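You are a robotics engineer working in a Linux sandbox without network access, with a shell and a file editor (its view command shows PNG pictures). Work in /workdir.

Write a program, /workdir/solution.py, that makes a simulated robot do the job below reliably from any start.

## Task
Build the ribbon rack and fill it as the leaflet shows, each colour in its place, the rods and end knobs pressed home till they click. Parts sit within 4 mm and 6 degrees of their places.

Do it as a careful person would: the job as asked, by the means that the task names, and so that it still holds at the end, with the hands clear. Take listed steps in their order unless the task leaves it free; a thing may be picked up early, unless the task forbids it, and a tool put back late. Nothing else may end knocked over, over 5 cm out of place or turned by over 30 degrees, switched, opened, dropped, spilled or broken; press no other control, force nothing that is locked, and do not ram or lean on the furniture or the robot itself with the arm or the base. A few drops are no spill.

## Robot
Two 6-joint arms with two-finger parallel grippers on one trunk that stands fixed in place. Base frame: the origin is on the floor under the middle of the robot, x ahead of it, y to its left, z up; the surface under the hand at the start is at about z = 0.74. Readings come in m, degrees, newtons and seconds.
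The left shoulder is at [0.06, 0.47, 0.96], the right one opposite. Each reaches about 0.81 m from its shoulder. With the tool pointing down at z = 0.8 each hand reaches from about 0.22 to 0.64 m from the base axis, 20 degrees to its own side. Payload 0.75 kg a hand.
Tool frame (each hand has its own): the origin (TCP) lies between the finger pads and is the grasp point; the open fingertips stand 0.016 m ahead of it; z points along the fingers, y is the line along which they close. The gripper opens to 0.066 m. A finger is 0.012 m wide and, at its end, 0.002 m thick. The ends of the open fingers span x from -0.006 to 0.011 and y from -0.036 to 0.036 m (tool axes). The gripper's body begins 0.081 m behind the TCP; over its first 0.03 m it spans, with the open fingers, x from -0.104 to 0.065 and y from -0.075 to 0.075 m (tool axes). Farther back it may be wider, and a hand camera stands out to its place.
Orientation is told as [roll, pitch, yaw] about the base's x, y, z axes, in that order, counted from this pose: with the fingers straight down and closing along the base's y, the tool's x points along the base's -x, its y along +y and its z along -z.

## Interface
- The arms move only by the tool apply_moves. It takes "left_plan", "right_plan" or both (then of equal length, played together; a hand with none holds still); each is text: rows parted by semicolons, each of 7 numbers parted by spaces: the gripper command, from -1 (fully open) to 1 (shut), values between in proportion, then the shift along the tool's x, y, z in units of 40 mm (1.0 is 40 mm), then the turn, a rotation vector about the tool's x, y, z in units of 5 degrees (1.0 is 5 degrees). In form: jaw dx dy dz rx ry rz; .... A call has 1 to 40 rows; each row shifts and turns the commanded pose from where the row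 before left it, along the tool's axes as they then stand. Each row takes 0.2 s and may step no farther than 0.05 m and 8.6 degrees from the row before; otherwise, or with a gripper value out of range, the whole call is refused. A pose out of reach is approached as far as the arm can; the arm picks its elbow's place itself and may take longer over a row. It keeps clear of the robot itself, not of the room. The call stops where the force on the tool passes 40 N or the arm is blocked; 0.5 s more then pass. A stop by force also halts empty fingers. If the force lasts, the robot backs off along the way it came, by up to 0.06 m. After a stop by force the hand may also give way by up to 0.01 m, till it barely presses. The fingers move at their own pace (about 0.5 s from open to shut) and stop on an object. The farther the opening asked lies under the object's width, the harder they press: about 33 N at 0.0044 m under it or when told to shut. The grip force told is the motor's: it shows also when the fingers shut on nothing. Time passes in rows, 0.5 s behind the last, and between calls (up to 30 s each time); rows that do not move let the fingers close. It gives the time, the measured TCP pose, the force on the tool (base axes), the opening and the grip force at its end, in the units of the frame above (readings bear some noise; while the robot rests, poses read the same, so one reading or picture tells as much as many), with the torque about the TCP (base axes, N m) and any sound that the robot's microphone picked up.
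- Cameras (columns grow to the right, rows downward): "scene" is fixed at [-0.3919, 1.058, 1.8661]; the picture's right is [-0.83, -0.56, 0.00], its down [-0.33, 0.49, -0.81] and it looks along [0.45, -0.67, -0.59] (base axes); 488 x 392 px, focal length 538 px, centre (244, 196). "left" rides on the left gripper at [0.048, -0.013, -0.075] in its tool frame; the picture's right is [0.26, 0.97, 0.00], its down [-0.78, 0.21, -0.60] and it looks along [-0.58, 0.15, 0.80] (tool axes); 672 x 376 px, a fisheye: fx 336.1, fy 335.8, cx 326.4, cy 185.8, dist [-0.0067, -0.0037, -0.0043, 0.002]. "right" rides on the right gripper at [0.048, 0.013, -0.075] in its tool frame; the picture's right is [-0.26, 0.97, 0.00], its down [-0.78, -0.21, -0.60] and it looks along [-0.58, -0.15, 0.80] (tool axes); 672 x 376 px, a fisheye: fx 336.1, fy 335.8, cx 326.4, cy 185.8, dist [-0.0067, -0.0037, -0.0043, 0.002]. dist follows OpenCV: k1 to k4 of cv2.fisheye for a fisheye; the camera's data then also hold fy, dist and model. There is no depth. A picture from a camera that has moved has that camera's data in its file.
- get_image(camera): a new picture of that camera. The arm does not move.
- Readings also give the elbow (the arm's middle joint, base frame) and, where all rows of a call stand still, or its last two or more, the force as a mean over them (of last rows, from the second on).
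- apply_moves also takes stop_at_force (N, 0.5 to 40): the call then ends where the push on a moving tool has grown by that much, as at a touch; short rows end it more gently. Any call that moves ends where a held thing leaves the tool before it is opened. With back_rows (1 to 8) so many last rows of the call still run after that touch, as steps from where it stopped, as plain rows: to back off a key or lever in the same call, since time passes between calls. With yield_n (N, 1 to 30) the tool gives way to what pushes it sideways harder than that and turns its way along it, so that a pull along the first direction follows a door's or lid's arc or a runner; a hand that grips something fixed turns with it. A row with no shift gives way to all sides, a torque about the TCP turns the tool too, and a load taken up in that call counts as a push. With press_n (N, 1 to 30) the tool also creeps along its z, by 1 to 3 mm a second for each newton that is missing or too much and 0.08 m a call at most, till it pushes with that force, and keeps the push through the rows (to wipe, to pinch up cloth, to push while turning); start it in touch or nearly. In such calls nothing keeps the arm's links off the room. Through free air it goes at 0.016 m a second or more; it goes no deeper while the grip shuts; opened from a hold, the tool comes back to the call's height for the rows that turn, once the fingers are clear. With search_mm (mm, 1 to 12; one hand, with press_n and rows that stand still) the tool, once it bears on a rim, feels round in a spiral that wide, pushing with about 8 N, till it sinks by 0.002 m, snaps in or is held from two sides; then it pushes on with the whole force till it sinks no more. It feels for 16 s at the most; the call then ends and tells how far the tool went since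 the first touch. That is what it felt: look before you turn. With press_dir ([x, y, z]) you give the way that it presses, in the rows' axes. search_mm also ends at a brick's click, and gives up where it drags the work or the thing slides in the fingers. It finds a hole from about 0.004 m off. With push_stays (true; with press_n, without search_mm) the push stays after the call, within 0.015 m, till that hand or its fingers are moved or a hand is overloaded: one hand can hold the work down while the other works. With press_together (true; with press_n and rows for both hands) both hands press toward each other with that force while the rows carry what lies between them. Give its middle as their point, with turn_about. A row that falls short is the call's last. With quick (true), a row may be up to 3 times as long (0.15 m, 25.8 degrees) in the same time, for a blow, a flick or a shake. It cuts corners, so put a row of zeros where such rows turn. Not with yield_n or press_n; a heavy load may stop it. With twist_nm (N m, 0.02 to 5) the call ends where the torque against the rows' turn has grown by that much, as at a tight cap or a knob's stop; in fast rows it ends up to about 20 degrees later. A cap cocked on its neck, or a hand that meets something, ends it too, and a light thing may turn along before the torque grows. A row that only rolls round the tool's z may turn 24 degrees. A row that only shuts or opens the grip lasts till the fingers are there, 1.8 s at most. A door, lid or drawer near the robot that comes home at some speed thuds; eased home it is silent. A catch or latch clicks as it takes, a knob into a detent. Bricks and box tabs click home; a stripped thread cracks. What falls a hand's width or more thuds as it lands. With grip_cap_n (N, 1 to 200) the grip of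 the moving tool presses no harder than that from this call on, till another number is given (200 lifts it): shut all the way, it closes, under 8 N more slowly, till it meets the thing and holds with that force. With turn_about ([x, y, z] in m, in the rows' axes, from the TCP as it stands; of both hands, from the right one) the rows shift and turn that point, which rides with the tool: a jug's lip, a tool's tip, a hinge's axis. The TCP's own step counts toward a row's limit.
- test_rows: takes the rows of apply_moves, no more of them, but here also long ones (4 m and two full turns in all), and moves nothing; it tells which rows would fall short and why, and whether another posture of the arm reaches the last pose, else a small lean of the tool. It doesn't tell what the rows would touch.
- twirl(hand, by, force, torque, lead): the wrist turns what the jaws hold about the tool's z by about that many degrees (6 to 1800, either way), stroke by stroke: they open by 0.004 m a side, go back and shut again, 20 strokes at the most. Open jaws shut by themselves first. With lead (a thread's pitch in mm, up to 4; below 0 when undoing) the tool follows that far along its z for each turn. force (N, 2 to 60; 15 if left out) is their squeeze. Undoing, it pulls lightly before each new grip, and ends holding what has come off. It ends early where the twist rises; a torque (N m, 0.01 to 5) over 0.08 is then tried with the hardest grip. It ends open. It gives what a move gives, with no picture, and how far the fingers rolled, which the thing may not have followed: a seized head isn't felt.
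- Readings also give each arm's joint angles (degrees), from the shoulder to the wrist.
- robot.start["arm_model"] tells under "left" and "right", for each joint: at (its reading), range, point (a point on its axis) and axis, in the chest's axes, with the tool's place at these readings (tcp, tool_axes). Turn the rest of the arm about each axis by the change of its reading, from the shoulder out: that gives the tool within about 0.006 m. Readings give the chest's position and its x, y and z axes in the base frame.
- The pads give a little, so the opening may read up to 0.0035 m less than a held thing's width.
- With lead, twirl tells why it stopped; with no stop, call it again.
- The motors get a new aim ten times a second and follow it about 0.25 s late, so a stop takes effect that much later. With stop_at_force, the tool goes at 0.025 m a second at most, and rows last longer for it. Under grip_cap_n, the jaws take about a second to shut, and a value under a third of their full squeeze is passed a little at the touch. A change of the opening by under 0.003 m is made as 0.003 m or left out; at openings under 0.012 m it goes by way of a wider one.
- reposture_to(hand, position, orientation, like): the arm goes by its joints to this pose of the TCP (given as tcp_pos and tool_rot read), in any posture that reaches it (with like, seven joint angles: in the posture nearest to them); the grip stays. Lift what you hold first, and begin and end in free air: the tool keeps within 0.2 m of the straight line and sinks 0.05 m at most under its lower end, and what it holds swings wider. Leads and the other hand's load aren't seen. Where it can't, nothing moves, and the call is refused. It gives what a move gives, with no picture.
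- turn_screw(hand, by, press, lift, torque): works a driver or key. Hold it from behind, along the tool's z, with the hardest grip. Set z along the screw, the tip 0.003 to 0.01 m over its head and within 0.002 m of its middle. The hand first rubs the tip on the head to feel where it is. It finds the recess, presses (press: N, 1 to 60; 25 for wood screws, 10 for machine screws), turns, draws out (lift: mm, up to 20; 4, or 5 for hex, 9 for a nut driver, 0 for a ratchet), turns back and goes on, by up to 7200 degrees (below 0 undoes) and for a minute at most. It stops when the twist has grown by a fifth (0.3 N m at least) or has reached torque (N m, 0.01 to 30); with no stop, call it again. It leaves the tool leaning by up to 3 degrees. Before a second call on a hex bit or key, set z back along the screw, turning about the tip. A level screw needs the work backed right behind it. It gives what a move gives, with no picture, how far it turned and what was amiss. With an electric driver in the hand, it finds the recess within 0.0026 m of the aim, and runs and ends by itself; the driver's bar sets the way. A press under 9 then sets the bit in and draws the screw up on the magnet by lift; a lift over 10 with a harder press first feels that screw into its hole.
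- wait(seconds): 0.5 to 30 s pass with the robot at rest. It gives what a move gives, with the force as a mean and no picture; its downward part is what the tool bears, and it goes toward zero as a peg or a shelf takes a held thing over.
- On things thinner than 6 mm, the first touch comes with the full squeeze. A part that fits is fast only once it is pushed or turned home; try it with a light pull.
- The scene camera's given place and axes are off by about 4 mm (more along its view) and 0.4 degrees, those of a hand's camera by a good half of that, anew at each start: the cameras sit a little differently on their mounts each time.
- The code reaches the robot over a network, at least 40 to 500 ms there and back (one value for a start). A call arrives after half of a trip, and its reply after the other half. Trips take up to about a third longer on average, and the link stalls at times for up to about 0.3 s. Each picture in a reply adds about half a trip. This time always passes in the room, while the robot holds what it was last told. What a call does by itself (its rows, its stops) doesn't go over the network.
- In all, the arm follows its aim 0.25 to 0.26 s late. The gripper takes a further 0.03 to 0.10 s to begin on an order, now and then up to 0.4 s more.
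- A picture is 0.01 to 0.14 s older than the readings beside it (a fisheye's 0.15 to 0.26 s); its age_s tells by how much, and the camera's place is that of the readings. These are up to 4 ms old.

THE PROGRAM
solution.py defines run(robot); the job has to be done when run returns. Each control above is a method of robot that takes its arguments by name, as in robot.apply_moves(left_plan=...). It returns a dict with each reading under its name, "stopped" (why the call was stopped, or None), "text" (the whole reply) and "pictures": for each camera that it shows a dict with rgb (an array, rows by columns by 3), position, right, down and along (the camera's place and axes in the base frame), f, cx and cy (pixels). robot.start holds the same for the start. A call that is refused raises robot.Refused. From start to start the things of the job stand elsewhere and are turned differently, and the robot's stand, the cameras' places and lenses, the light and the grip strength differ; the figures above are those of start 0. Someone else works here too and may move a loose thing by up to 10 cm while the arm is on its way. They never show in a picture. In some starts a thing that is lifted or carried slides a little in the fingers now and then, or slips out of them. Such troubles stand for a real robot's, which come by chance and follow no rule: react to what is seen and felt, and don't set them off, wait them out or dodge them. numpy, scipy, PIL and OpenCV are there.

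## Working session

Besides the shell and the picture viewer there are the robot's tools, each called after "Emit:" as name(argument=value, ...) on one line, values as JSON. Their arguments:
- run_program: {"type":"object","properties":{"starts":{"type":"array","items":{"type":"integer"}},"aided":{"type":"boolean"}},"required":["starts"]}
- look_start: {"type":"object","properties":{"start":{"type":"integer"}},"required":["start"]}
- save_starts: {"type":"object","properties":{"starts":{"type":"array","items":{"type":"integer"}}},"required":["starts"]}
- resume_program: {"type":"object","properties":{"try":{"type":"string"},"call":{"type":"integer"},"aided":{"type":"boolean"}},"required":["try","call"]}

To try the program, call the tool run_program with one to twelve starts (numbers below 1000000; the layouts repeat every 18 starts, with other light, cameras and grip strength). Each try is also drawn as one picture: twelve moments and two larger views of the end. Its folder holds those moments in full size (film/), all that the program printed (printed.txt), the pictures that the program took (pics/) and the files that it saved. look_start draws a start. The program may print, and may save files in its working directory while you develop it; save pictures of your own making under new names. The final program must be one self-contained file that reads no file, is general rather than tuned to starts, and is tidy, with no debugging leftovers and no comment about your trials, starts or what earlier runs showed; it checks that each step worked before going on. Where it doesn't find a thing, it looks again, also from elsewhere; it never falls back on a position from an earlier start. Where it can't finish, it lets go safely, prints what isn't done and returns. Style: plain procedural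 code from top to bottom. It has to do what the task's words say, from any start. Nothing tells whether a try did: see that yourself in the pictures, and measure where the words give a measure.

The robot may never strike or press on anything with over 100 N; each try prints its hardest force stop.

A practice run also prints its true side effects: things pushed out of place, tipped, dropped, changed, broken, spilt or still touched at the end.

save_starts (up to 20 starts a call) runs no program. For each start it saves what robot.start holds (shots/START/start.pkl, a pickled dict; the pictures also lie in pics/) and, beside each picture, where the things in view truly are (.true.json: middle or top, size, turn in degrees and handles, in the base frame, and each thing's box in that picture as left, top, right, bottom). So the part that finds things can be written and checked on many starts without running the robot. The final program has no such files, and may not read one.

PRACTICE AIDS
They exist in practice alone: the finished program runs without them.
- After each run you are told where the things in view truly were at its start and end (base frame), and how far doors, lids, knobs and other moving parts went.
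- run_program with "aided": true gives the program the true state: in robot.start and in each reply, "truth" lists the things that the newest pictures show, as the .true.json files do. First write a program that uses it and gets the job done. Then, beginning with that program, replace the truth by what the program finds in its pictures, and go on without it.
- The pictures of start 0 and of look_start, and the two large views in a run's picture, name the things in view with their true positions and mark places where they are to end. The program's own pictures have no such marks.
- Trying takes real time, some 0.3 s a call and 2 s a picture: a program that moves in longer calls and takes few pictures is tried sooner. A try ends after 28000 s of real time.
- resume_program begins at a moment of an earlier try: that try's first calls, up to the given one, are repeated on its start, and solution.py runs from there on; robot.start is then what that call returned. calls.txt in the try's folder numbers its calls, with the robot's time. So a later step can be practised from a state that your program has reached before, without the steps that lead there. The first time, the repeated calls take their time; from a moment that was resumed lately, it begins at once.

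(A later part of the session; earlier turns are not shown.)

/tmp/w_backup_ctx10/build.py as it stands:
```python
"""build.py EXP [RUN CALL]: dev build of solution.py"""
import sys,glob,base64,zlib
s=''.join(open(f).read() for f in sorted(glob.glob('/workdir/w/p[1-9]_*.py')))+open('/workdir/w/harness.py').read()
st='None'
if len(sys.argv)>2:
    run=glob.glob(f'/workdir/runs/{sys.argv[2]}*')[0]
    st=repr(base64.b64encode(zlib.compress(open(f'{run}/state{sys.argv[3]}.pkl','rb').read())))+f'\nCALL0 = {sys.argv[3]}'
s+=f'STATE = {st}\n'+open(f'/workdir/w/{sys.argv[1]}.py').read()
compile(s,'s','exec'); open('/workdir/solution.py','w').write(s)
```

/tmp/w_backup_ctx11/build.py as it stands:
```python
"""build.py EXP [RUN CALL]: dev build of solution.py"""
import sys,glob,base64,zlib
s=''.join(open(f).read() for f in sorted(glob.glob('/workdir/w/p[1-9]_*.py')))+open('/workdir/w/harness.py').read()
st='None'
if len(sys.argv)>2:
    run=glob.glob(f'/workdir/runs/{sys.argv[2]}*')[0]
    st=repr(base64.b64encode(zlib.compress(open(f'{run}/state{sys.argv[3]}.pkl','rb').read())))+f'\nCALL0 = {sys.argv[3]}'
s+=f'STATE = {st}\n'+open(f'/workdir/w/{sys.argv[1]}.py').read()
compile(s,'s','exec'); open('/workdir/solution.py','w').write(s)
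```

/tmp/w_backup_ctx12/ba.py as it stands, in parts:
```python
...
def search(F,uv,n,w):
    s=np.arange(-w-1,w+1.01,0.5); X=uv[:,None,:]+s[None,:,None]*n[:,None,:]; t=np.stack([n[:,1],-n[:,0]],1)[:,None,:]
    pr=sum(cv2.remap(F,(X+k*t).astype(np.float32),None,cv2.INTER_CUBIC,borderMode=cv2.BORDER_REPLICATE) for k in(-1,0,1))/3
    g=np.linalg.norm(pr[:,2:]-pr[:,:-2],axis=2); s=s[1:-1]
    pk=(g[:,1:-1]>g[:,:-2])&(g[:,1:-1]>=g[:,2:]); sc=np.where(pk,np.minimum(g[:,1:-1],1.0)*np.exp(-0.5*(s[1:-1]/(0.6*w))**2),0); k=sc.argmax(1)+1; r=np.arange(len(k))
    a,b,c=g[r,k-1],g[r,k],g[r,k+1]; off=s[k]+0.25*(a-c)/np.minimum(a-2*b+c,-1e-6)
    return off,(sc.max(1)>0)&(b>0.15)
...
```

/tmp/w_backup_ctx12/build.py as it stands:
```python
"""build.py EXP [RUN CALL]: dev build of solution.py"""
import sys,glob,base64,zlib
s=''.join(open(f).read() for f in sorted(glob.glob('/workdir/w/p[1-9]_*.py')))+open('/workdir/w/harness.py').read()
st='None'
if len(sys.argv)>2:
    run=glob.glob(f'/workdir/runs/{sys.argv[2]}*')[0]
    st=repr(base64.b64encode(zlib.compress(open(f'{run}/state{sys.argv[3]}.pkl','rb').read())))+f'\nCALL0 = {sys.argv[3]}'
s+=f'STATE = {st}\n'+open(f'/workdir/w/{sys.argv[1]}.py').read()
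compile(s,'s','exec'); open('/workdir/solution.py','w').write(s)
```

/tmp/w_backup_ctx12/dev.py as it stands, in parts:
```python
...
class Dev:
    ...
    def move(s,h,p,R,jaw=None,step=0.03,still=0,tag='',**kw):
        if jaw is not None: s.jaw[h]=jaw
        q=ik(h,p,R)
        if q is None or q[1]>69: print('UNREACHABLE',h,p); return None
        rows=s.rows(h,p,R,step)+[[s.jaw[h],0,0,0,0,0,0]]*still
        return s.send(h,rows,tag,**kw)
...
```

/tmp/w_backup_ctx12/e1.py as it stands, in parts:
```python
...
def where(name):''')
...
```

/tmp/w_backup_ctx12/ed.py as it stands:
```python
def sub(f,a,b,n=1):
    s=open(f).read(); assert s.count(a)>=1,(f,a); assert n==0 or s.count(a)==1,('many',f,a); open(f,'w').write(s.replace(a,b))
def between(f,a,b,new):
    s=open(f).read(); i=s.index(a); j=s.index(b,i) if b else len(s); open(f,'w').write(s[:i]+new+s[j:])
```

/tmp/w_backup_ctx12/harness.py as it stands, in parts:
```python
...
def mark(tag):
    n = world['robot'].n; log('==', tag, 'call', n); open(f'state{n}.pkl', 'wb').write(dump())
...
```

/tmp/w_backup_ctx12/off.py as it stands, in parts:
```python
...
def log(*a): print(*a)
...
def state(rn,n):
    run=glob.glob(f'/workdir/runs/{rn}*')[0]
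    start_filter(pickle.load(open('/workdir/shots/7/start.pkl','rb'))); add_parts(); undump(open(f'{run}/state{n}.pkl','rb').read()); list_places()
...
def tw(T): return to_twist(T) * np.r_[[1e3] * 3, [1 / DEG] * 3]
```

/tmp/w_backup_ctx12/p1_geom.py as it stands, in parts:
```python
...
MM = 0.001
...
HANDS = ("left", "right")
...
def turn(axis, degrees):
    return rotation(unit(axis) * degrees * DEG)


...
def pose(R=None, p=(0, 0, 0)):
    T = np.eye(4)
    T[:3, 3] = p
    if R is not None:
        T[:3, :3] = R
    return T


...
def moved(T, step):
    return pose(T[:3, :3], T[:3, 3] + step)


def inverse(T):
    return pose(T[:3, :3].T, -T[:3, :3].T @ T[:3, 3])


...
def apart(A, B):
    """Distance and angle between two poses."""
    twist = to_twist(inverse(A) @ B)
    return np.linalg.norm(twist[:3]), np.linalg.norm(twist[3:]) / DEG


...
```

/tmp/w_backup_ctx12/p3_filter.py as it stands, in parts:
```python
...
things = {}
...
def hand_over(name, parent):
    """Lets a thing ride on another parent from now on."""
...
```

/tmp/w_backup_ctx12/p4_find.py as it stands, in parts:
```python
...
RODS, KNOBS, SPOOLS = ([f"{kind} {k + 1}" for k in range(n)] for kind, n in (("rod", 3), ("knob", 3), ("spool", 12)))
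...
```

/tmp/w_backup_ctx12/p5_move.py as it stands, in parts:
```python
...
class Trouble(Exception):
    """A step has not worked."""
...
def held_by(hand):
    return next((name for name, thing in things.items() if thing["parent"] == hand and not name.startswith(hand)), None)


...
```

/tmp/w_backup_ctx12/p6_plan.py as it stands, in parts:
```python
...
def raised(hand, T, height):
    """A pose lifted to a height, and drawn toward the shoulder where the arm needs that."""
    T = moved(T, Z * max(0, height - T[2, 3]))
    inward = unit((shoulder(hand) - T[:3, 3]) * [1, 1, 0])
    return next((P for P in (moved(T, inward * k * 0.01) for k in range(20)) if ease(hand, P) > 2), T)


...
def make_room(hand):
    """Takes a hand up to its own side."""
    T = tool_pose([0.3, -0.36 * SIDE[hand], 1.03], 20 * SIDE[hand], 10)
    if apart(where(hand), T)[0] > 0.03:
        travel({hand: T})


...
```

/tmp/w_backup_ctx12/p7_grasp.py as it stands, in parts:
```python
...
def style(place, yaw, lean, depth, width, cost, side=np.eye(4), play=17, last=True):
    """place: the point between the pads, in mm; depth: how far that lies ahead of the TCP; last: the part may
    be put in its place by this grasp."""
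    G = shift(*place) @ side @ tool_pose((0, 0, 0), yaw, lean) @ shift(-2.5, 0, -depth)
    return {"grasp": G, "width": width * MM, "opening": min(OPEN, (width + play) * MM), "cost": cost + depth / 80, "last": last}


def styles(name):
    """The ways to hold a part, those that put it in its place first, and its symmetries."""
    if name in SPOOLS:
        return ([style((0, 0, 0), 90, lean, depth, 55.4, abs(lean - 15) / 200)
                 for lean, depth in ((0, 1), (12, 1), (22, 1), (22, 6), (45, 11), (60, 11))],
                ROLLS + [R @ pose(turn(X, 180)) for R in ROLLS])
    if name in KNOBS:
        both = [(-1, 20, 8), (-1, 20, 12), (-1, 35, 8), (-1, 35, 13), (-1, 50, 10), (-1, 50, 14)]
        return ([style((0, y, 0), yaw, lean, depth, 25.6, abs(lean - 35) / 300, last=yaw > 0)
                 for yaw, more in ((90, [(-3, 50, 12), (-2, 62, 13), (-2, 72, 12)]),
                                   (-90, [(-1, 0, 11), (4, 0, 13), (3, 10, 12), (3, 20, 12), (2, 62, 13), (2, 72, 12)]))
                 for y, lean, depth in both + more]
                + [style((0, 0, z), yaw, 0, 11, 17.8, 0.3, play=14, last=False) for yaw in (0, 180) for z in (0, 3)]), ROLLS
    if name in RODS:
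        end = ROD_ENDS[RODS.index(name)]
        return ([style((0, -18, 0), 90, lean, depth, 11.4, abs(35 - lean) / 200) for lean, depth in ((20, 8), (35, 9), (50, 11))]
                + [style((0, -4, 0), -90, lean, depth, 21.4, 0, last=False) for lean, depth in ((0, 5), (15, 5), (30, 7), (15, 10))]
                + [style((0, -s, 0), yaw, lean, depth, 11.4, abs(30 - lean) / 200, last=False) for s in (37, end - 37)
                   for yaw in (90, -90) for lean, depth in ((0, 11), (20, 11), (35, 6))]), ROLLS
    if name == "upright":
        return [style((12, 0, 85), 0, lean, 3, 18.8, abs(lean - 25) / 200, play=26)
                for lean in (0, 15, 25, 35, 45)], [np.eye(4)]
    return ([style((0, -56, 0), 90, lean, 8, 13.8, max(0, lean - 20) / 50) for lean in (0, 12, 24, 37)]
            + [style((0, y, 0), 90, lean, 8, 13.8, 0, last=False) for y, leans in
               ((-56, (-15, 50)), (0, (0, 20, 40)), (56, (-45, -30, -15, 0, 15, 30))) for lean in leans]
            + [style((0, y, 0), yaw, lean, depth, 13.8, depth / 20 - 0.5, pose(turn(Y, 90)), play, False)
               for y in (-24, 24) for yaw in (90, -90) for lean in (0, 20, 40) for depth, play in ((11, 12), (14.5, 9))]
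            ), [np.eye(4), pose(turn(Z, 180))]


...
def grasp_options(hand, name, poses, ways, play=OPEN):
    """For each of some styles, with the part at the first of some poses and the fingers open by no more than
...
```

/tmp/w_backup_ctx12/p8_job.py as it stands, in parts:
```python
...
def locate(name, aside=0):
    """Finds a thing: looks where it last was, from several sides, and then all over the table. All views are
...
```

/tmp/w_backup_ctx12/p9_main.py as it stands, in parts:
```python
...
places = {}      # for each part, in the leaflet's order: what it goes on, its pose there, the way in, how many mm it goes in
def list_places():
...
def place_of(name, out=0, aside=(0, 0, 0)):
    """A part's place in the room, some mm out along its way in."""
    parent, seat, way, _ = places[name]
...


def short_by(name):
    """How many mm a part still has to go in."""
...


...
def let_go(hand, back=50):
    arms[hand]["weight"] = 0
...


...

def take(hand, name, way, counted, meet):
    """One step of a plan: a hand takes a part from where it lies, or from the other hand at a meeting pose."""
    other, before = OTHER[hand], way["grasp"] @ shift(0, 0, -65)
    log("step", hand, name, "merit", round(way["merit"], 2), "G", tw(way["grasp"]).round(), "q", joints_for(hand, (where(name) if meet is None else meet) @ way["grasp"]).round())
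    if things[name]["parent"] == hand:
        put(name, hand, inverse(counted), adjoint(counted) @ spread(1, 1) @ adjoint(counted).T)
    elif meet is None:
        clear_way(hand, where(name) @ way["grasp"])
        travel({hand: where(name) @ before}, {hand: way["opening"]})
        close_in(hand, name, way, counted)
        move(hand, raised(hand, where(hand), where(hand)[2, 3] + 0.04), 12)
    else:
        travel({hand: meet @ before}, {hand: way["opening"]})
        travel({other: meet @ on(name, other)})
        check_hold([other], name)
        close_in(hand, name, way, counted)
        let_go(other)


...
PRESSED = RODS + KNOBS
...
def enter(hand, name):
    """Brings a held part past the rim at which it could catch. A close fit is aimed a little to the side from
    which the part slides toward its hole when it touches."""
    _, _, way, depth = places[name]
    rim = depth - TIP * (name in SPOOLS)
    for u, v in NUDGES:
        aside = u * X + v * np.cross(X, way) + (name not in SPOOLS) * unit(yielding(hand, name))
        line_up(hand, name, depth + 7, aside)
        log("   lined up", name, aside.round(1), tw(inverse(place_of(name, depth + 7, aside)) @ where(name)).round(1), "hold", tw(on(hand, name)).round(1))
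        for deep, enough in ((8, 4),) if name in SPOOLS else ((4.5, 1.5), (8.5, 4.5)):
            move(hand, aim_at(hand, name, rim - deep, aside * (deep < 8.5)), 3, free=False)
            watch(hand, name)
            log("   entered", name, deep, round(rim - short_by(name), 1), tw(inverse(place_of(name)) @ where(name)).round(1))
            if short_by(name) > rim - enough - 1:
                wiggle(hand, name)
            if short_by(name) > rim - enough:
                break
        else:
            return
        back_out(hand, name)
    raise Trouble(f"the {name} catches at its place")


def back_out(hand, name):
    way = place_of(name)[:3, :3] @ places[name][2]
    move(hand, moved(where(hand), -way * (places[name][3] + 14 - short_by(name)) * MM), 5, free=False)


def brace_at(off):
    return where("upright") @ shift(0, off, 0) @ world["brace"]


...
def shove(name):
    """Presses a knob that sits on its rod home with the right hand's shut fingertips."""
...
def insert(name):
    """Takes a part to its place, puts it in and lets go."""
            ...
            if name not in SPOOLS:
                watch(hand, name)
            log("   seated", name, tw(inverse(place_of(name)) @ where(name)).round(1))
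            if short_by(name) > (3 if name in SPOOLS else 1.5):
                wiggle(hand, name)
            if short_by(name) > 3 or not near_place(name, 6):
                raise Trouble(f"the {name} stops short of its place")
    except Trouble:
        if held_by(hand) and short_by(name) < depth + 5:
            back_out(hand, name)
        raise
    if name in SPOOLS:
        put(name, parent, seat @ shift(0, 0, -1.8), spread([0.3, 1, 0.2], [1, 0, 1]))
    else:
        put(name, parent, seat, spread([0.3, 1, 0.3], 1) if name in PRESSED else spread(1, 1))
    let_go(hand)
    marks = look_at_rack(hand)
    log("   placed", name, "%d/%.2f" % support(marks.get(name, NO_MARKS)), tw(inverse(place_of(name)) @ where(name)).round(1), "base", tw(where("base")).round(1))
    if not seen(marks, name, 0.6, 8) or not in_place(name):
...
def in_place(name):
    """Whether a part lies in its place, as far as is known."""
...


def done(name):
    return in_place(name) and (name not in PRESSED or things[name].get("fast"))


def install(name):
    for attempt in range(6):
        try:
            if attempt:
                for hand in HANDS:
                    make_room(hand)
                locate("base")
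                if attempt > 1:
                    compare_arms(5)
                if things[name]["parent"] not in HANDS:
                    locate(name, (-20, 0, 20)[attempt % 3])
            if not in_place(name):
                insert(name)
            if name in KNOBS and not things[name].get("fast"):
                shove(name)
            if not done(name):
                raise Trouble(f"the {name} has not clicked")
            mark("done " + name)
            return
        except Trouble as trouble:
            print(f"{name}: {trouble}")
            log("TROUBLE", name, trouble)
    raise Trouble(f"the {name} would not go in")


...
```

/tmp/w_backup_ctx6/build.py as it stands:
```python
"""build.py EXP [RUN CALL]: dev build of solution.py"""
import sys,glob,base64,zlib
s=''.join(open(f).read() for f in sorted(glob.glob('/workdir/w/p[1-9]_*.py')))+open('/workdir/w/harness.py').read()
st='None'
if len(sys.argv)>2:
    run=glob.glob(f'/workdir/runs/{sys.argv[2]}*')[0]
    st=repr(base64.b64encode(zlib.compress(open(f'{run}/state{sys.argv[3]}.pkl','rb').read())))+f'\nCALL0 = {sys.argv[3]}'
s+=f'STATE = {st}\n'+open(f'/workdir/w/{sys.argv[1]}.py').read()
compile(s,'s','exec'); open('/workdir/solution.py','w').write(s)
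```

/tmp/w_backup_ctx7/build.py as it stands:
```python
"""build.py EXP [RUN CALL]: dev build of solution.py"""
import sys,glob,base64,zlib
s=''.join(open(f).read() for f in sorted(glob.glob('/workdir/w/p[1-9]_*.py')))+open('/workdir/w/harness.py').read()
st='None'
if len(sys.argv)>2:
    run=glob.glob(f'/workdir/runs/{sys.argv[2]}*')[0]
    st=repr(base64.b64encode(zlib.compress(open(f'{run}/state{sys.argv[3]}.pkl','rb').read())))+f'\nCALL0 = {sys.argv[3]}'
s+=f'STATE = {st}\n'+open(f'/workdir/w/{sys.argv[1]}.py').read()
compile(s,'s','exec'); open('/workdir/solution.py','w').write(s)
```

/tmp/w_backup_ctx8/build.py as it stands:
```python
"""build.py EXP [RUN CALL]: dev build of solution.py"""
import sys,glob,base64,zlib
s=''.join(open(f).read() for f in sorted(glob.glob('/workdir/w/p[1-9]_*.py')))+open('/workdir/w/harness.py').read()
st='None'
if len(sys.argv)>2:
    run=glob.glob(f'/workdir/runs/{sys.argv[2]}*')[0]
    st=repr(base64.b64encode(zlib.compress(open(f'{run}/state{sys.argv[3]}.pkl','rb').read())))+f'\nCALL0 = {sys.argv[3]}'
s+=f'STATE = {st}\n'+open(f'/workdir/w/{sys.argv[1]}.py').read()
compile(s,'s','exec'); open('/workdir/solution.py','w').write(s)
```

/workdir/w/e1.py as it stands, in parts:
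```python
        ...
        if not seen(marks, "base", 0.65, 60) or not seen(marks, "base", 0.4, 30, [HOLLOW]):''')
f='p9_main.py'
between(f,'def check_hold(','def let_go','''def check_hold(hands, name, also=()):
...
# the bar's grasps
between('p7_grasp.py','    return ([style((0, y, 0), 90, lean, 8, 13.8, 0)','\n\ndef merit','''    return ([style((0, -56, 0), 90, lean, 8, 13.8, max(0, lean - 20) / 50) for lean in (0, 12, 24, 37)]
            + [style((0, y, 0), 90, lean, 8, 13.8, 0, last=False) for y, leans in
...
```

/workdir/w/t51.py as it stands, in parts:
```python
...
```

View /workdir/w/a.png

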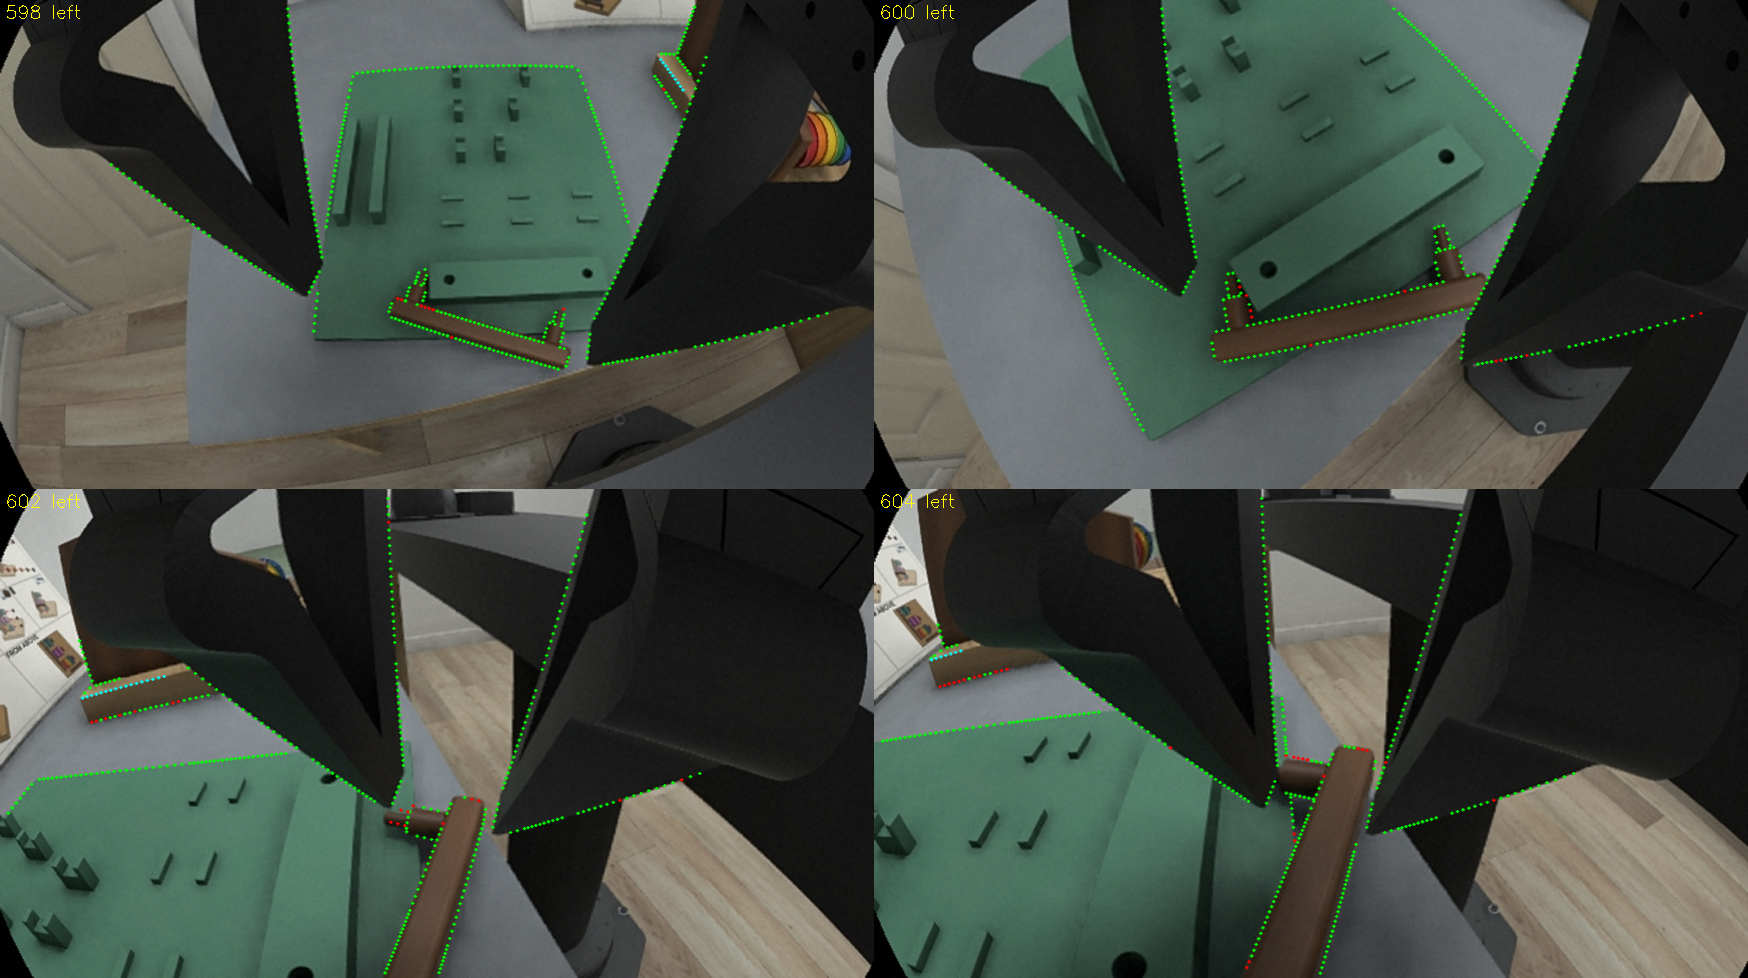

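```bash
cd /workdir/w && cat > t52.py <<'E'
from off import *
import itertools
cases=[('030_start296',590)]
for rn in ('029_start260','030_start290','028_start254'):
    import re
    L=open(glob.glob(f'/workdir/runs/{rn}*')[0]+'/log.txt').read()
    cases.append((rn,int(re.search(r'== done knob 3 call (\d+)',L).group(1))))
def sty(leans,rolls):
    return [dict(style((0, y, 0), yaw, lean, depth, 13.8, depth / 20 - 0.5+abs(roll-90)/100, pose(turn(Y, roll)), play, False),tag=(y,yaw,lean,depth,roll))
               for y in (-24, 24) for yaw in (90, -90) for lean in leans for depth, play in ((11, 12), (14.5, 9)) for roll in rolls]
for rn,n in cases:
    state(rn,n); print(rn,tw(where('bar')).round())
    B=where('bar').copy()
    for leans,rolls in (((0,20,40),(90,)),((-35,-20,0,20,40),(90,)),((-35,-20,0,20,40,55),(90,)),((-35,-20,0,20,40),(90,110,70))):
        res=[]
        for dx,dy in ((0,0),(-0.015,0),(0.0,0.03),(-0.02,0.03)):
            for n_ in ('bar','mat'): things[n_]['pose']=moved(things[n_]['pose'],np.array([dx,dy,0]))
            o=max(grasp_options('left','bar',[where('bar')],sty(leans,rolls)),key=lambda o:o['merit']); res.append('%.2f %s'%(o['merit'],o['tag']))
            for n_ in ('bar','mat'): things[n_]['pose']=moved(things[n_]['pose'],-np.array([dx,dy,0]))
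        print('  ',leans,rolls,res)
E
python3 t52.py
```

```text
030_start296 [ 299.  339.  758. -124.   36.   82.]
   (0, 20, 40) (90,) ['-0.01 (24, -90, 20, 11, 90)', '-0.61 (-24, -90, 40, 14.5, 90)', '-0.61 (-24, -90, 40, 14.5, 90)', '0.05 (-24, -90, 40, 11, 90)']
   (-35, -20, 0, 20, 40) (90,) ['0.32 (24, 90, -35, 14.5, 90)', '0.26 (24, 90, -35, 14.5, 90)', '0.32 (24, 90, -35, 14.5, 90)', '0.25 (24, 90, -35, 14.5, 90)']
   (-35, -20, 0, 20, 40, 55) (90,) ['0.32 (24, 90, -35, 14.5, 90)', '0.26 (24, 90, -35, 14.5, 90)', '0.32 (24, 90, -35, 14.5, 90)', '0.25 (24, 90, -35, 14.5, 90)']
   (-35, -20, 0, 20, 40) (90, 110, 70) ['0.32 (24, 90, -35, 14.5, 90)', '0.27 (-24, 90, -35, 11, 110)', '0.32 (24, 90, -35, 14.5, 90)', '0.25 (24, 90, -35, 14.5, 90)']
029_start260 [ 300.  340.  758. -127.   38.   77.]
   (0, 20, 40) (90,) ['0.22 (-24, -90, 40, 14.5, 90)', '0.15 (24, -90, 40, 14.5, 90)', '0.22 (-24, -90, 40, 14.5, 90)', '0.18 (24, -90, 40, 14.5, 90)']
   (-35, -20, 0, 20, 40) (90,) ['0.30 (24, 90, -35, 14.5, 90)', '0.24 (24, 90, -35, 14.5, 90)', '0.31 (24, 90, -35, 14.5, 90)', '0.22 (24, 90, -35, 14.5, 90)']
   (-35, -20, 0, 20, 40, 55) (90,) ['0.30 (24, 90, -35, 14.5, 90)', '0.24 (24, 90, -35, 14.5, 90)', '0.31 (24, 90, -35, 14.5, 90)', '0.22 (24, 90, -35, 14.5, 90)']
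   (-35, -20, 0, 20, 40) (90, 110, 70) ['0.30 (-24, -90, 20, 11, 110)', '0.26 (-24, 90, -35, 11, 110)', '0.31 (24, 90, -35, 14.5, 90)', '0.22 (24, 90, -35, 14.5, 90)']
030_start290 [ 310.  309.  749. -143.    5.  105.]
   (0, 20, 40) (90,) ['0.14 (-24, -90, 0, 14.5, 90)', '-0.02 (-24, -90, 0, 14.5, 90)', '-0.60 (-24, 90, 40, 14.5, 90)', '-0.60 (-24, 90, 40, 14.5, 90)']
   (-35, -20, 0, 20, 40) (90,) ['0.32 (-24, -90, -20, 14.5, 90)', '-0.02 (-24, -90, 0, 14.5, 90)', '0.28 (-24, -90, -20, 14.5, 90)', '-0.06 (24, -90, -20, 14.5, 90)']
   (-35, -20, 0, 20, 40, 55) (90,) ['0.32 (-24, -90, -20, 14.5, 90)', '-0.02 (-24, -90, 0, 14.5, 90)', '0.28 (-24, -90, -20, 14.5, 90)', '-0.01 (-24, -90, 55, 14.5, 90)']
   (-35, -20, 0, 20, 40) (90, 110, 70) ['0.32 (-24, -90, -20, 14.5, 90)', '0.21 (-24, -90, -20, 14.5, 110)', '0.28 (-24, -90, -20, 14.5, 90)', '0.19 (-24, -90, -20, 14.5, 110)']
028_start254 [ 305.  312.  749. -144.    4.  104.]
   (0, 20, 40) (90,) ['0.11 (-24, -90, 0, 14.5, 90)', '-0.39 (-24, -90, 0, 11, 90)', '-0.60 (-24, 90, 40, 14.5, 90)', '-0.60 (-24, -90, 40, 14.5, 90)']
   (-35, -20, 0, 20, 40) (90,) ['0.24 (24, -90, -35, 14.5, 90)', '-0.14 (24, -90, -20, 14.5, 90)', '0.21 (24, -90, -35, 14.5, 90)', '-0.60 (-24, -90, 40, 14.5, 90)']
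   (-35, -20, 0, 20, 40, 55) (90,) ['0.24 (24, -90, -35, 14.5, 90)', '-0.02 (-24, -90, 55, 14.5, 90)', '0.21 (24, -90, -35, 14.5, 90)', '-0.07 (24, -90, 55, 14.5, 90)']
   (-35, -20, 0, 20, 40) (90, 110, 70) ['0.24 (-24, -90, -20, 14.5, 110)', '0.23 (-24, -90, -20, 14.5, 110)', '0.22 (-24, -90, -20, 14.5, 110)', '0.20 (-24, -90, -20, 14.5, 110)']
```

```bash
cd /workdir/w && cat > /tmp/e.py <<'E'
from ed import *
sub('p7_grasp.py','''            + [style((0, y, 0), yaw, lean, depth, 13.8, depth / 20 - 0.5, pose(turn(Y, 90)), play, False)
               for y in (-24, 24) for yaw in (90, -90) for lean in (0, 20, 40) for depth, play in ((11, 12), (14.5, 9))]
''','''            + [style((0, y, 0), yaw, lean, depth, 13.8, depth / 20 - 0.5 + askew / 20, pose(turn(Y, 90 + askew)), play, False)
               for y in (-24, 24) for yaw in (90, -90) for lean in (-35, -20, 0, 20, 40)
               for depth, play, askew in ((11, 12, 0), (14.5, 9, 0), (14, 11, 18))]
''')
sub('p9_main.py','''def take(hand, name, way, counted, meet):''','''def on_its_way(name):
    """Whether a part sits on its rod or in its hole, be it short of its place."""
    _, _, way, depth = places[name]
    aside = np.cross((inverse(place_of(name)) @ where(name))[:3, 3], way)
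    return np.linalg.norm(aside) < 12 * MM and -12 < short_by(name) < depth + 5


def drawn_out(hand, name):
    """The tool's pose at which the part that it holds is clear of its rod or hole."""
    _, _, way, depth = places[name]
    return moved(where(hand), -place_of(name)[:3, :3] @ way * (depth + 14 - short_by(name)) * MM)


def lift(hand, name):
    """Lifts a part that has just been gripped, or draws it off its rod or out of its hole. Leaves it if it is caught."""
    here = where(hand)
    goal = drawn_out(hand, name) if on_its_way(name) else raised(hand, here, here[2, 3] + 0.04)
    move(hand, goal, 5 if on_its_way(name) else 12, free=False)
    if apart(where(hand), goal)[0] > 9 * MM:
        move(hand, here, 12, free=False)
        hand_over(name, None)
        let_go(hand)
        raise Trouble(f"the {name} is caught")


def take(hand, name, way, counted, meet):''')
sub('p9_main.py','''        move(hand, raised(hand, where(hand), where(hand)[2, 3] + 0.04), 12)
''','''        lift(hand, name)
''')
between('p9_main.py','def back_out(','def brace_at','')
sub('p9_main.py','''        back_out(hand, name)
    raise Trouble(f"the {name} catches''','''        move(hand, drawn_out(hand, name), 5, free=False)
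    raise Trouble(f"the {name} catches''')
sub('p9_main.py','''        if held_by(hand) and short_by(name) < depth + 5:
            back_out(hand, name)
''','''        if held_by(hand) and short_by(name) < depth + 5:
            move(hand, drawn_out(hand, name), 5, free=False)
''')
sub('p9_main.py','''    return in_place(name) and (name not in PRESSED or things[name].get("fast"))
''','''    return things[name].get("fast") if name in PRESSED else in_place(name)
''')
sub('p9_main.py','''                if things[name]["parent"] not in HANDS:
                    locate(name, (-20, 0, 20)[attempt % 3])
            if not in_place(name):
                insert(name)
            if name in KNOBS and not things[name].get("fast"):
                shove(name)
''','''                if things[name]["parent"] not in HANDS and not things[name].get("fast"):
                    locate(name, (-20, 0, 20)[attempt % 3])
            if not done(name) and not (name in KNOBS and in_place(name)):
                insert(name)
            if name in KNOBS and not done(name):
                shove(name)
''')
E
python3 /tmp/e.py; python3 t51.py 030_start296 590 | tail -8; cat x11.py; grep -n "def hand_over" -A12 p3_filter.py;  grep -n "^def put" -A16 p3_filter.py; sed -n 250,258p ../runs/030_start292/calls.txt | cut -c1-150
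```

```text
[ 299.04  339.02  758.14 -123.94   36.3    81.51] None lowest 0.8073710038988269 [[ 0.36 -0.61 -0.71]
 [-0.12 -0.78  0.61]
 [-0.93 -0.13 -0.35]]
left 25 -0.76 ease 3 clear 2.9 table 2.9 [-10.  19.   0. -84.  39. -39.]
left 26 -0.61 ease 2 clear 4.3 table 6.3 [-13.  17.   0. -84.  39. -39.]
left 35 -0.01 ease 1 clear 1.6 table 10.5 [-11. -25.   0. -78.  54. -54.]
[] 0.3360476493835449
def main():
    list_places()
    for name in list(places):
        if not in_place(name): install(name)
        else: things[name]["fast"] = True
    for hand in HANDS: make_room(hand)
127:def hand_over(name, parent):
128-    """Lets a thing ride on another parent from now on."""
129-    thing, A, cov = things[name], relation(name, parent), world["cov"]
130-    rows = A @ cov
131-    rows[:, thing["at"]] = rows @ A.T
132-    cov[thing["at"], :], cov[:, thing["at"]] = rows, rows.T
133-    thing.update(pose=on(parent, name), parent=parent)
134-
135-
136-def measure(name, against, T, cov):
137-    """Corrects the filter by a thing's pose on another thing, known to within cov."""
138-    A = relation(name, against)
139-    gain = world["cov"] @ A.T @ np.linalg.inv(A @ world["cov"] @ A.T + cov)
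31:def put(name, parent, T, cov, form=None):
32-    """Sets a thing's pose anew, forgetting what was known of it."""
33-    if name not in things:
34-        things[name] = {"at": reserve(6), "shape": form}
35-    thing = things[name]
36-    thing.update(parent=parent, pose=T, lost=False)
37-    world["cov"][thing["at"], :] = world["cov"][:, thing["at"]] = 0
38-    world["cov"][thing["at"], thing["at"]] = cov
39-
40-
41-def loosen(name, cov):
42-    world["cov"][things[name]["at"], things[name]["at"]] += cov
43-
44-
45-def relax(name, home, keep, cov):
46-    """Lets a thing's pose fall back toward a home, about which it varies by cov; keep is the share that stays."""
47-    thing = things[name]
250 474.9 s apply_moves
251 476.9 s apply_moves
252 479.0 s apply_moves
253 479.4 s get_image
254 485.5 s apply_moves
255 485.9 s get_image
256 487.9 s apply_moves
257 488.3 s get_image
258 490.5 s apply_movesTraceback (most recent call last):
  File "/tmp/e.py", line 1, in <module>
    from ed import *
ModuleNotFoundError: No module named 'ed'
```

```bash
cd /workdir/w && PYTHONPATH=. python3 /tmp/e.py; python3 t51.py 030_start296 590 | tail -3; cat > x14.py <<'E'
def main():
    list_places()
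    for name in RODS: things[name]["fast"] = True
    todo = [name for name in places if not done(name)]
    for name in todo[:2]: install(name)
    for hand in HANDS: make_room(hand)
E
python3 build.py x14 030_start292 253
```

```text
left 71 -0.01 ease 13 clear 0.2 table 17.6 [-13. -26.  -4. -67.  41. -64.]
left 74 -0.10 ease 13 clear -1.8 table 15.6 [-12. -31.  -4. -75.  25. -51.]
[('left', np.float64(0.32)), ('right', np.float64(0.35))] 1.2803294658660889
```

Emit:
resume_program(try="030_start292", call=253)

```text
start 292: the program ran to its end; ended at 562 s after 36 calls; force stops 0; side effects: none; picture: runs/031_start292/film.png
truly, at the start (base frame, m): rack base middle [0.475, -0.083, 0.754], turned -91.0 degrees; rack upright middle [0.516, 0.37, 0.828], turned 0.0 degrees; ribbon spool middle [0.487, -0.323, 0.774], turned -8.0 degrees; ribbon spool middle [0.577, -0.392, 0.774], turned -8.0 degrees; ribbon spool middle [0.39, -0.311, 0.774], turned -8.0 degrees; ribbon spool middle [0.592, -0.281, 0.774], turned -8.0 degrees; ribbon spool middle [0.473, -0.434, 0.774], turned -8.0 degrees; ribbon spool middle [0.383, -0.366, 0.774], turned -8.0 degrees; ribbon spool middle [0.584, -0.336, 0.774], turned -8.0 degrees; ribbon spool middle [0.375, -0.422, 0.774], turned -8.0 degrees; ribbon spool middle [0.495, -0.268, 0.774], turned -8.0 degrees; ribbon spool middle [0.57, -0.447, 0.774], turned -8.0 degrees; ribbon spool middle [0.397, -0.255, 0.774], turned -8.0 degrees; ribbon spool middle [0.48, -0.379, 0.774], turned -8.0 degrees; guide bar middle [0.355, 0.213, 0.763], turned -75.0 degrees; long rod middle [0.635, 0.256, 0.762], turned 0.0 degrees
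truly, at the end (base frame, m): rack base middle [0.423, -0.062, 0.754], turned -97.0 degrees; rack upright middle [0.446, 0.01, 0.828], turned -7.0 degrees; ribbon spool middle [0.371, -0.008, 0.808], turned -9.0 degrees; ribbon spool middle [0.369, -0.025, 0.807], turned -8.0 degrees; ribbon spool middle [0.367, -0.044, 0.807], turned 173.0 degrees; ribbon spool middle [0.366, -0.062, 0.807], turned -7.0 degrees; ribbon spool middle [0.363, -0.08, 0.806], turned 173.0 degrees; ribbon spool middle [0.384, -0.366, 0.774], turned -8.0 degrees; ribbon spool middle [0.586, -0.337, 0.774], turned -8.0 degrees; ribbon spool middle [0.377, -0.422, 0.774], turned -7.0 degrees; ribbon spool middle [0.497, -0.268, 0.774], turned -8.0 degrees; ribbon spool middle [0.57, -0.447, 0.774], turned -8.0 degrees; ribbon spool middle [0.399, -0.255, 0.774], turned -8.0 degrees; ribbon spool middle [0.482, -0.379, 0.774], turned -8.0 degrees; guide bar middle [0.355, 0.213, 0.763], turned -75.0 degrees; long rod middle [0.368, -0.04, 0.809], turned -15.0 degrees
calls 289 real 85
```

```bash
cd /workdir && grep -vE " see " runs/031_start292/log.txt | cut -c1-150 | sed -n 1,22p
```

```text
step right spool 9 merit 0.66 G [   0.    0.    6. -115.  115.   22.] q [ 13.  50.  68.  25.  57. -82.]
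  #254 r t485 n13 at [ 585. -296.  838.] err [ 0.8  1.4 -2.1 -0.1 -0.  -0.1] F [1.6, 1.3, 2.6] gap 65.3 g 0.0
  #256 r t488 n2 at [ 586. -280.  804.] err [ 0.2  2.3  1.2  0.2 -0.4 -0.2] F [-4.4, -0.9, 1.6] gap 65.3 g 0.0
  #258 r t490 n3 at [ 588. -271.  780.] err [ 1.1  1.7 -0.2  0.2 -0.2 -0.1] F [-7.6, -2.1, 1.5] gap 65.3 g 0.1
  #259 r t492 n0 at [ 588. -271.  780.] err  F [-4.4, -1.4, 1.8] gap 54.5 g 32.8
  #260 r t494 n4 at [ 587. -271.  820.] err [-1.7 -0.2 -0.5  0.1  0.1 -0.1] F [0.5, -0.5, -3.1] gap 54.5 g 32.6
== held spool 9 call 260
  #261 r t499 n16 at [ 345. -135.  816.] err [-1.   0.5  0.6 -0.2  0.1  0.1] F [0.5, 0.7, 2.4] gap 54.5 g 33.6
  #263 r t502 n3 at [ 348. -109.  816.] err [-0.2 -0.7  1.1 -0.2  0.2 -0.1] F [-2.5, -3.8, 1.5] gap 54.5 g 33.6
   lined up spool 9 [0. 0. 0.] [-0.3 -0.4  1.2 -0.1  0.  -0.2] hold [  4.9  -0.1   5.7 103.  -88.7  15.5]
  #265 r t506 n9 at [349. -85. 816.] err [-0.9 -0.8  0.3 -0.2  0.2 -0. ] F [-1.9, -3.5, 2.1] gap 54.5 g 32.6
   entered spool 9 8 6.9 [ -1.  -30.8   0.7  -0.3   0.1  -0.1]
  #267 r t509 n4 at [353. -55. 816.] err [-0.6 -0.9  0.4  0.   0.  -0.2] F [-1.5, -5.1, 1.7] gap 54.3 g 33.1
   seated spool 9 [-0.5 -1.   0.4  0.   0.  -0.2]
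  #268 r t510 n0 at [353. -54. 817.] err  F [1.0, 1.5, 0.7] gap 65.3 g 0.1
  #269 r t513 n4 at [321. -71. 852.] err [-0.3 -0.1  0.1  0.  -0.3 -0.1] F [2.2, 4.3, -2.8] gap 65.3 g 0.1
   placed spool 9 93/0.85 [ 0.2 -2.7 -1.8  0.3 -0.   2.7] base [415.8 -56.4 768.2   0.1   0.   -5.7]
== done spool 9 call 270
step right spool 8 merit 0.96 G [   0.    2.    1. -121.  121.   13.] q [  0.  30. 107.  18.  43. -95.]
  #271 r t520 n16 at [ 466. -439.  839.] err [-1.7 -0.  -0.6 -0.1  0.1 -0.2] F [1.1, 0.1, 2.0] gap 65.3 g 0.1
  #273 r t523 n3 at [ 468. -431.  799.] err [-1.  -0.2 -0.3  0.1 -0.1 -0.1] F [1.8, -0.2, 1.9] gap 65.3 g 0.1
  #275 r t526 n3 at [ 469. -427.  776.] err [-0.5 -0.8  0.1 -0.   0.3 -0.1] F [-4.2, -0.1, 1.1] gap 65.3 g 0.0
```

```bash
cd /workdir/w && cat > x14.py <<'E'
def main():
    global on_its_way
    list_places()
    for name in RODS: things[name]["fast"] = True
    make_room("right")
    insert("spool 2"); mark("again")
    keep = on_its_way
    on_its_way = lambda name: False
    try:
        insert("spool 2")
    except Trouble as t:
        log("TROUBLE", t)
    on_its_way = keep
    for hand in HANDS: make_room(hand)
    locate("base"); locate("spool 2"); log("done?", done("spool 2"), things["spool 2"]["parent"])
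    install("spool 2")
    install("spool 9")
    for hand in HANDS: make_room(hand)
E
python3 build.py x14 030_start292 253
```

```text
(no output)
```

Emit:
resume_program(try="030_start292", call=253)

```text
start 292: the program ran to its end; ended at 631 s after 73 calls; force stops 0; side effects: none; picture: runs/032_start292/film.png
truly, at the start (base frame, m): rack base middle [0.475, -0.083, 0.754], turned -91.0 degrees; rack upright middle [0.516, 0.37, 0.828], turned 0.0 degrees; ribbon spool middle [0.487, -0.323, 0.774], turned -8.0 degrees; ribbon spool middle [0.577, -0.392, 0.774], turned -8.0 degrees; ribbon spool middle [0.39, -0.311, 0.774], turned -8.0 degrees; ribbon spool middle [0.592, -0.281, 0.774], turned -8.0 degrees; ribbon spool middle [0.473, -0.434, 0.774], turned -8.0 degrees; ribbon spool middle [0.383, -0.366, 0.774], turned -8.0 degrees; ribbon spool middle [0.584, -0.336, 0.774], turned -8.0 degrees; ribbon spool middle [0.375, -0.422, 0.774], turned -8.0 degrees; ribbon spool middle [0.495, -0.268, 0.774], turned -8.0 degrees; ribbon spool middle [0.57, -0.447, 0.774], turned -8.0 degrees; ribbon spool middle [0.397, -0.255, 0.774], turned -8.0 degrees; ribbon spool middle [0.48, -0.379, 0.774], turned -8.0 degrees; guide bar middle [0.355, 0.213, 0.763], turned -75.0 degrees; long rod middle [0.635, 0.256, 0.762], turned 0.0 degrees
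truly, at the end (base frame, m): rack base middle [0.419, -0.064, 0.754], turned -95.0 degrees; rack upright middle [0.441, 0.008, 0.828], turned -5.0 degrees; ribbon spool middle [0.367, -0.011, 0.808], turned -6.0 degrees; ribbon spool middle [0.365, -0.029, 0.807], turned -5.0 degrees; ribbon spool middle [0.364, -0.047, 0.807], turned 175.0 degrees; ribbon spool middle [0.362, -0.067, 0.807], turned -5.0 degrees; ribbon spool middle [0.473, -0.434, 0.774], turned -7.0 degrees; ribbon spool middle [0.383, -0.366, 0.774], turned -7.0 degrees; ribbon spool middle [0.585, -0.336, 0.774], turned -8.0 degrees; ribbon spool middle [0.376, -0.421, 0.774], turned -7.0 degrees; ribbon spool middle [0.495, -0.268, 0.774], turned -7.0 degrees; ribbon spool middle [0.57, -0.447, 0.774], turned -8.0 degrees; ribbon spool middle [0.398, -0.255, 0.774], turned -7.0 degrees; ribbon spool middle [0.48, -0.379, 0.774], turned -7.0 degrees; guide bar middle [0.355, 0.213, 0.763], turned -75.0 degrees; long rod middle [0.364, -0.043, 0.809], turned -14.0 degrees
calls 326 real 161
```

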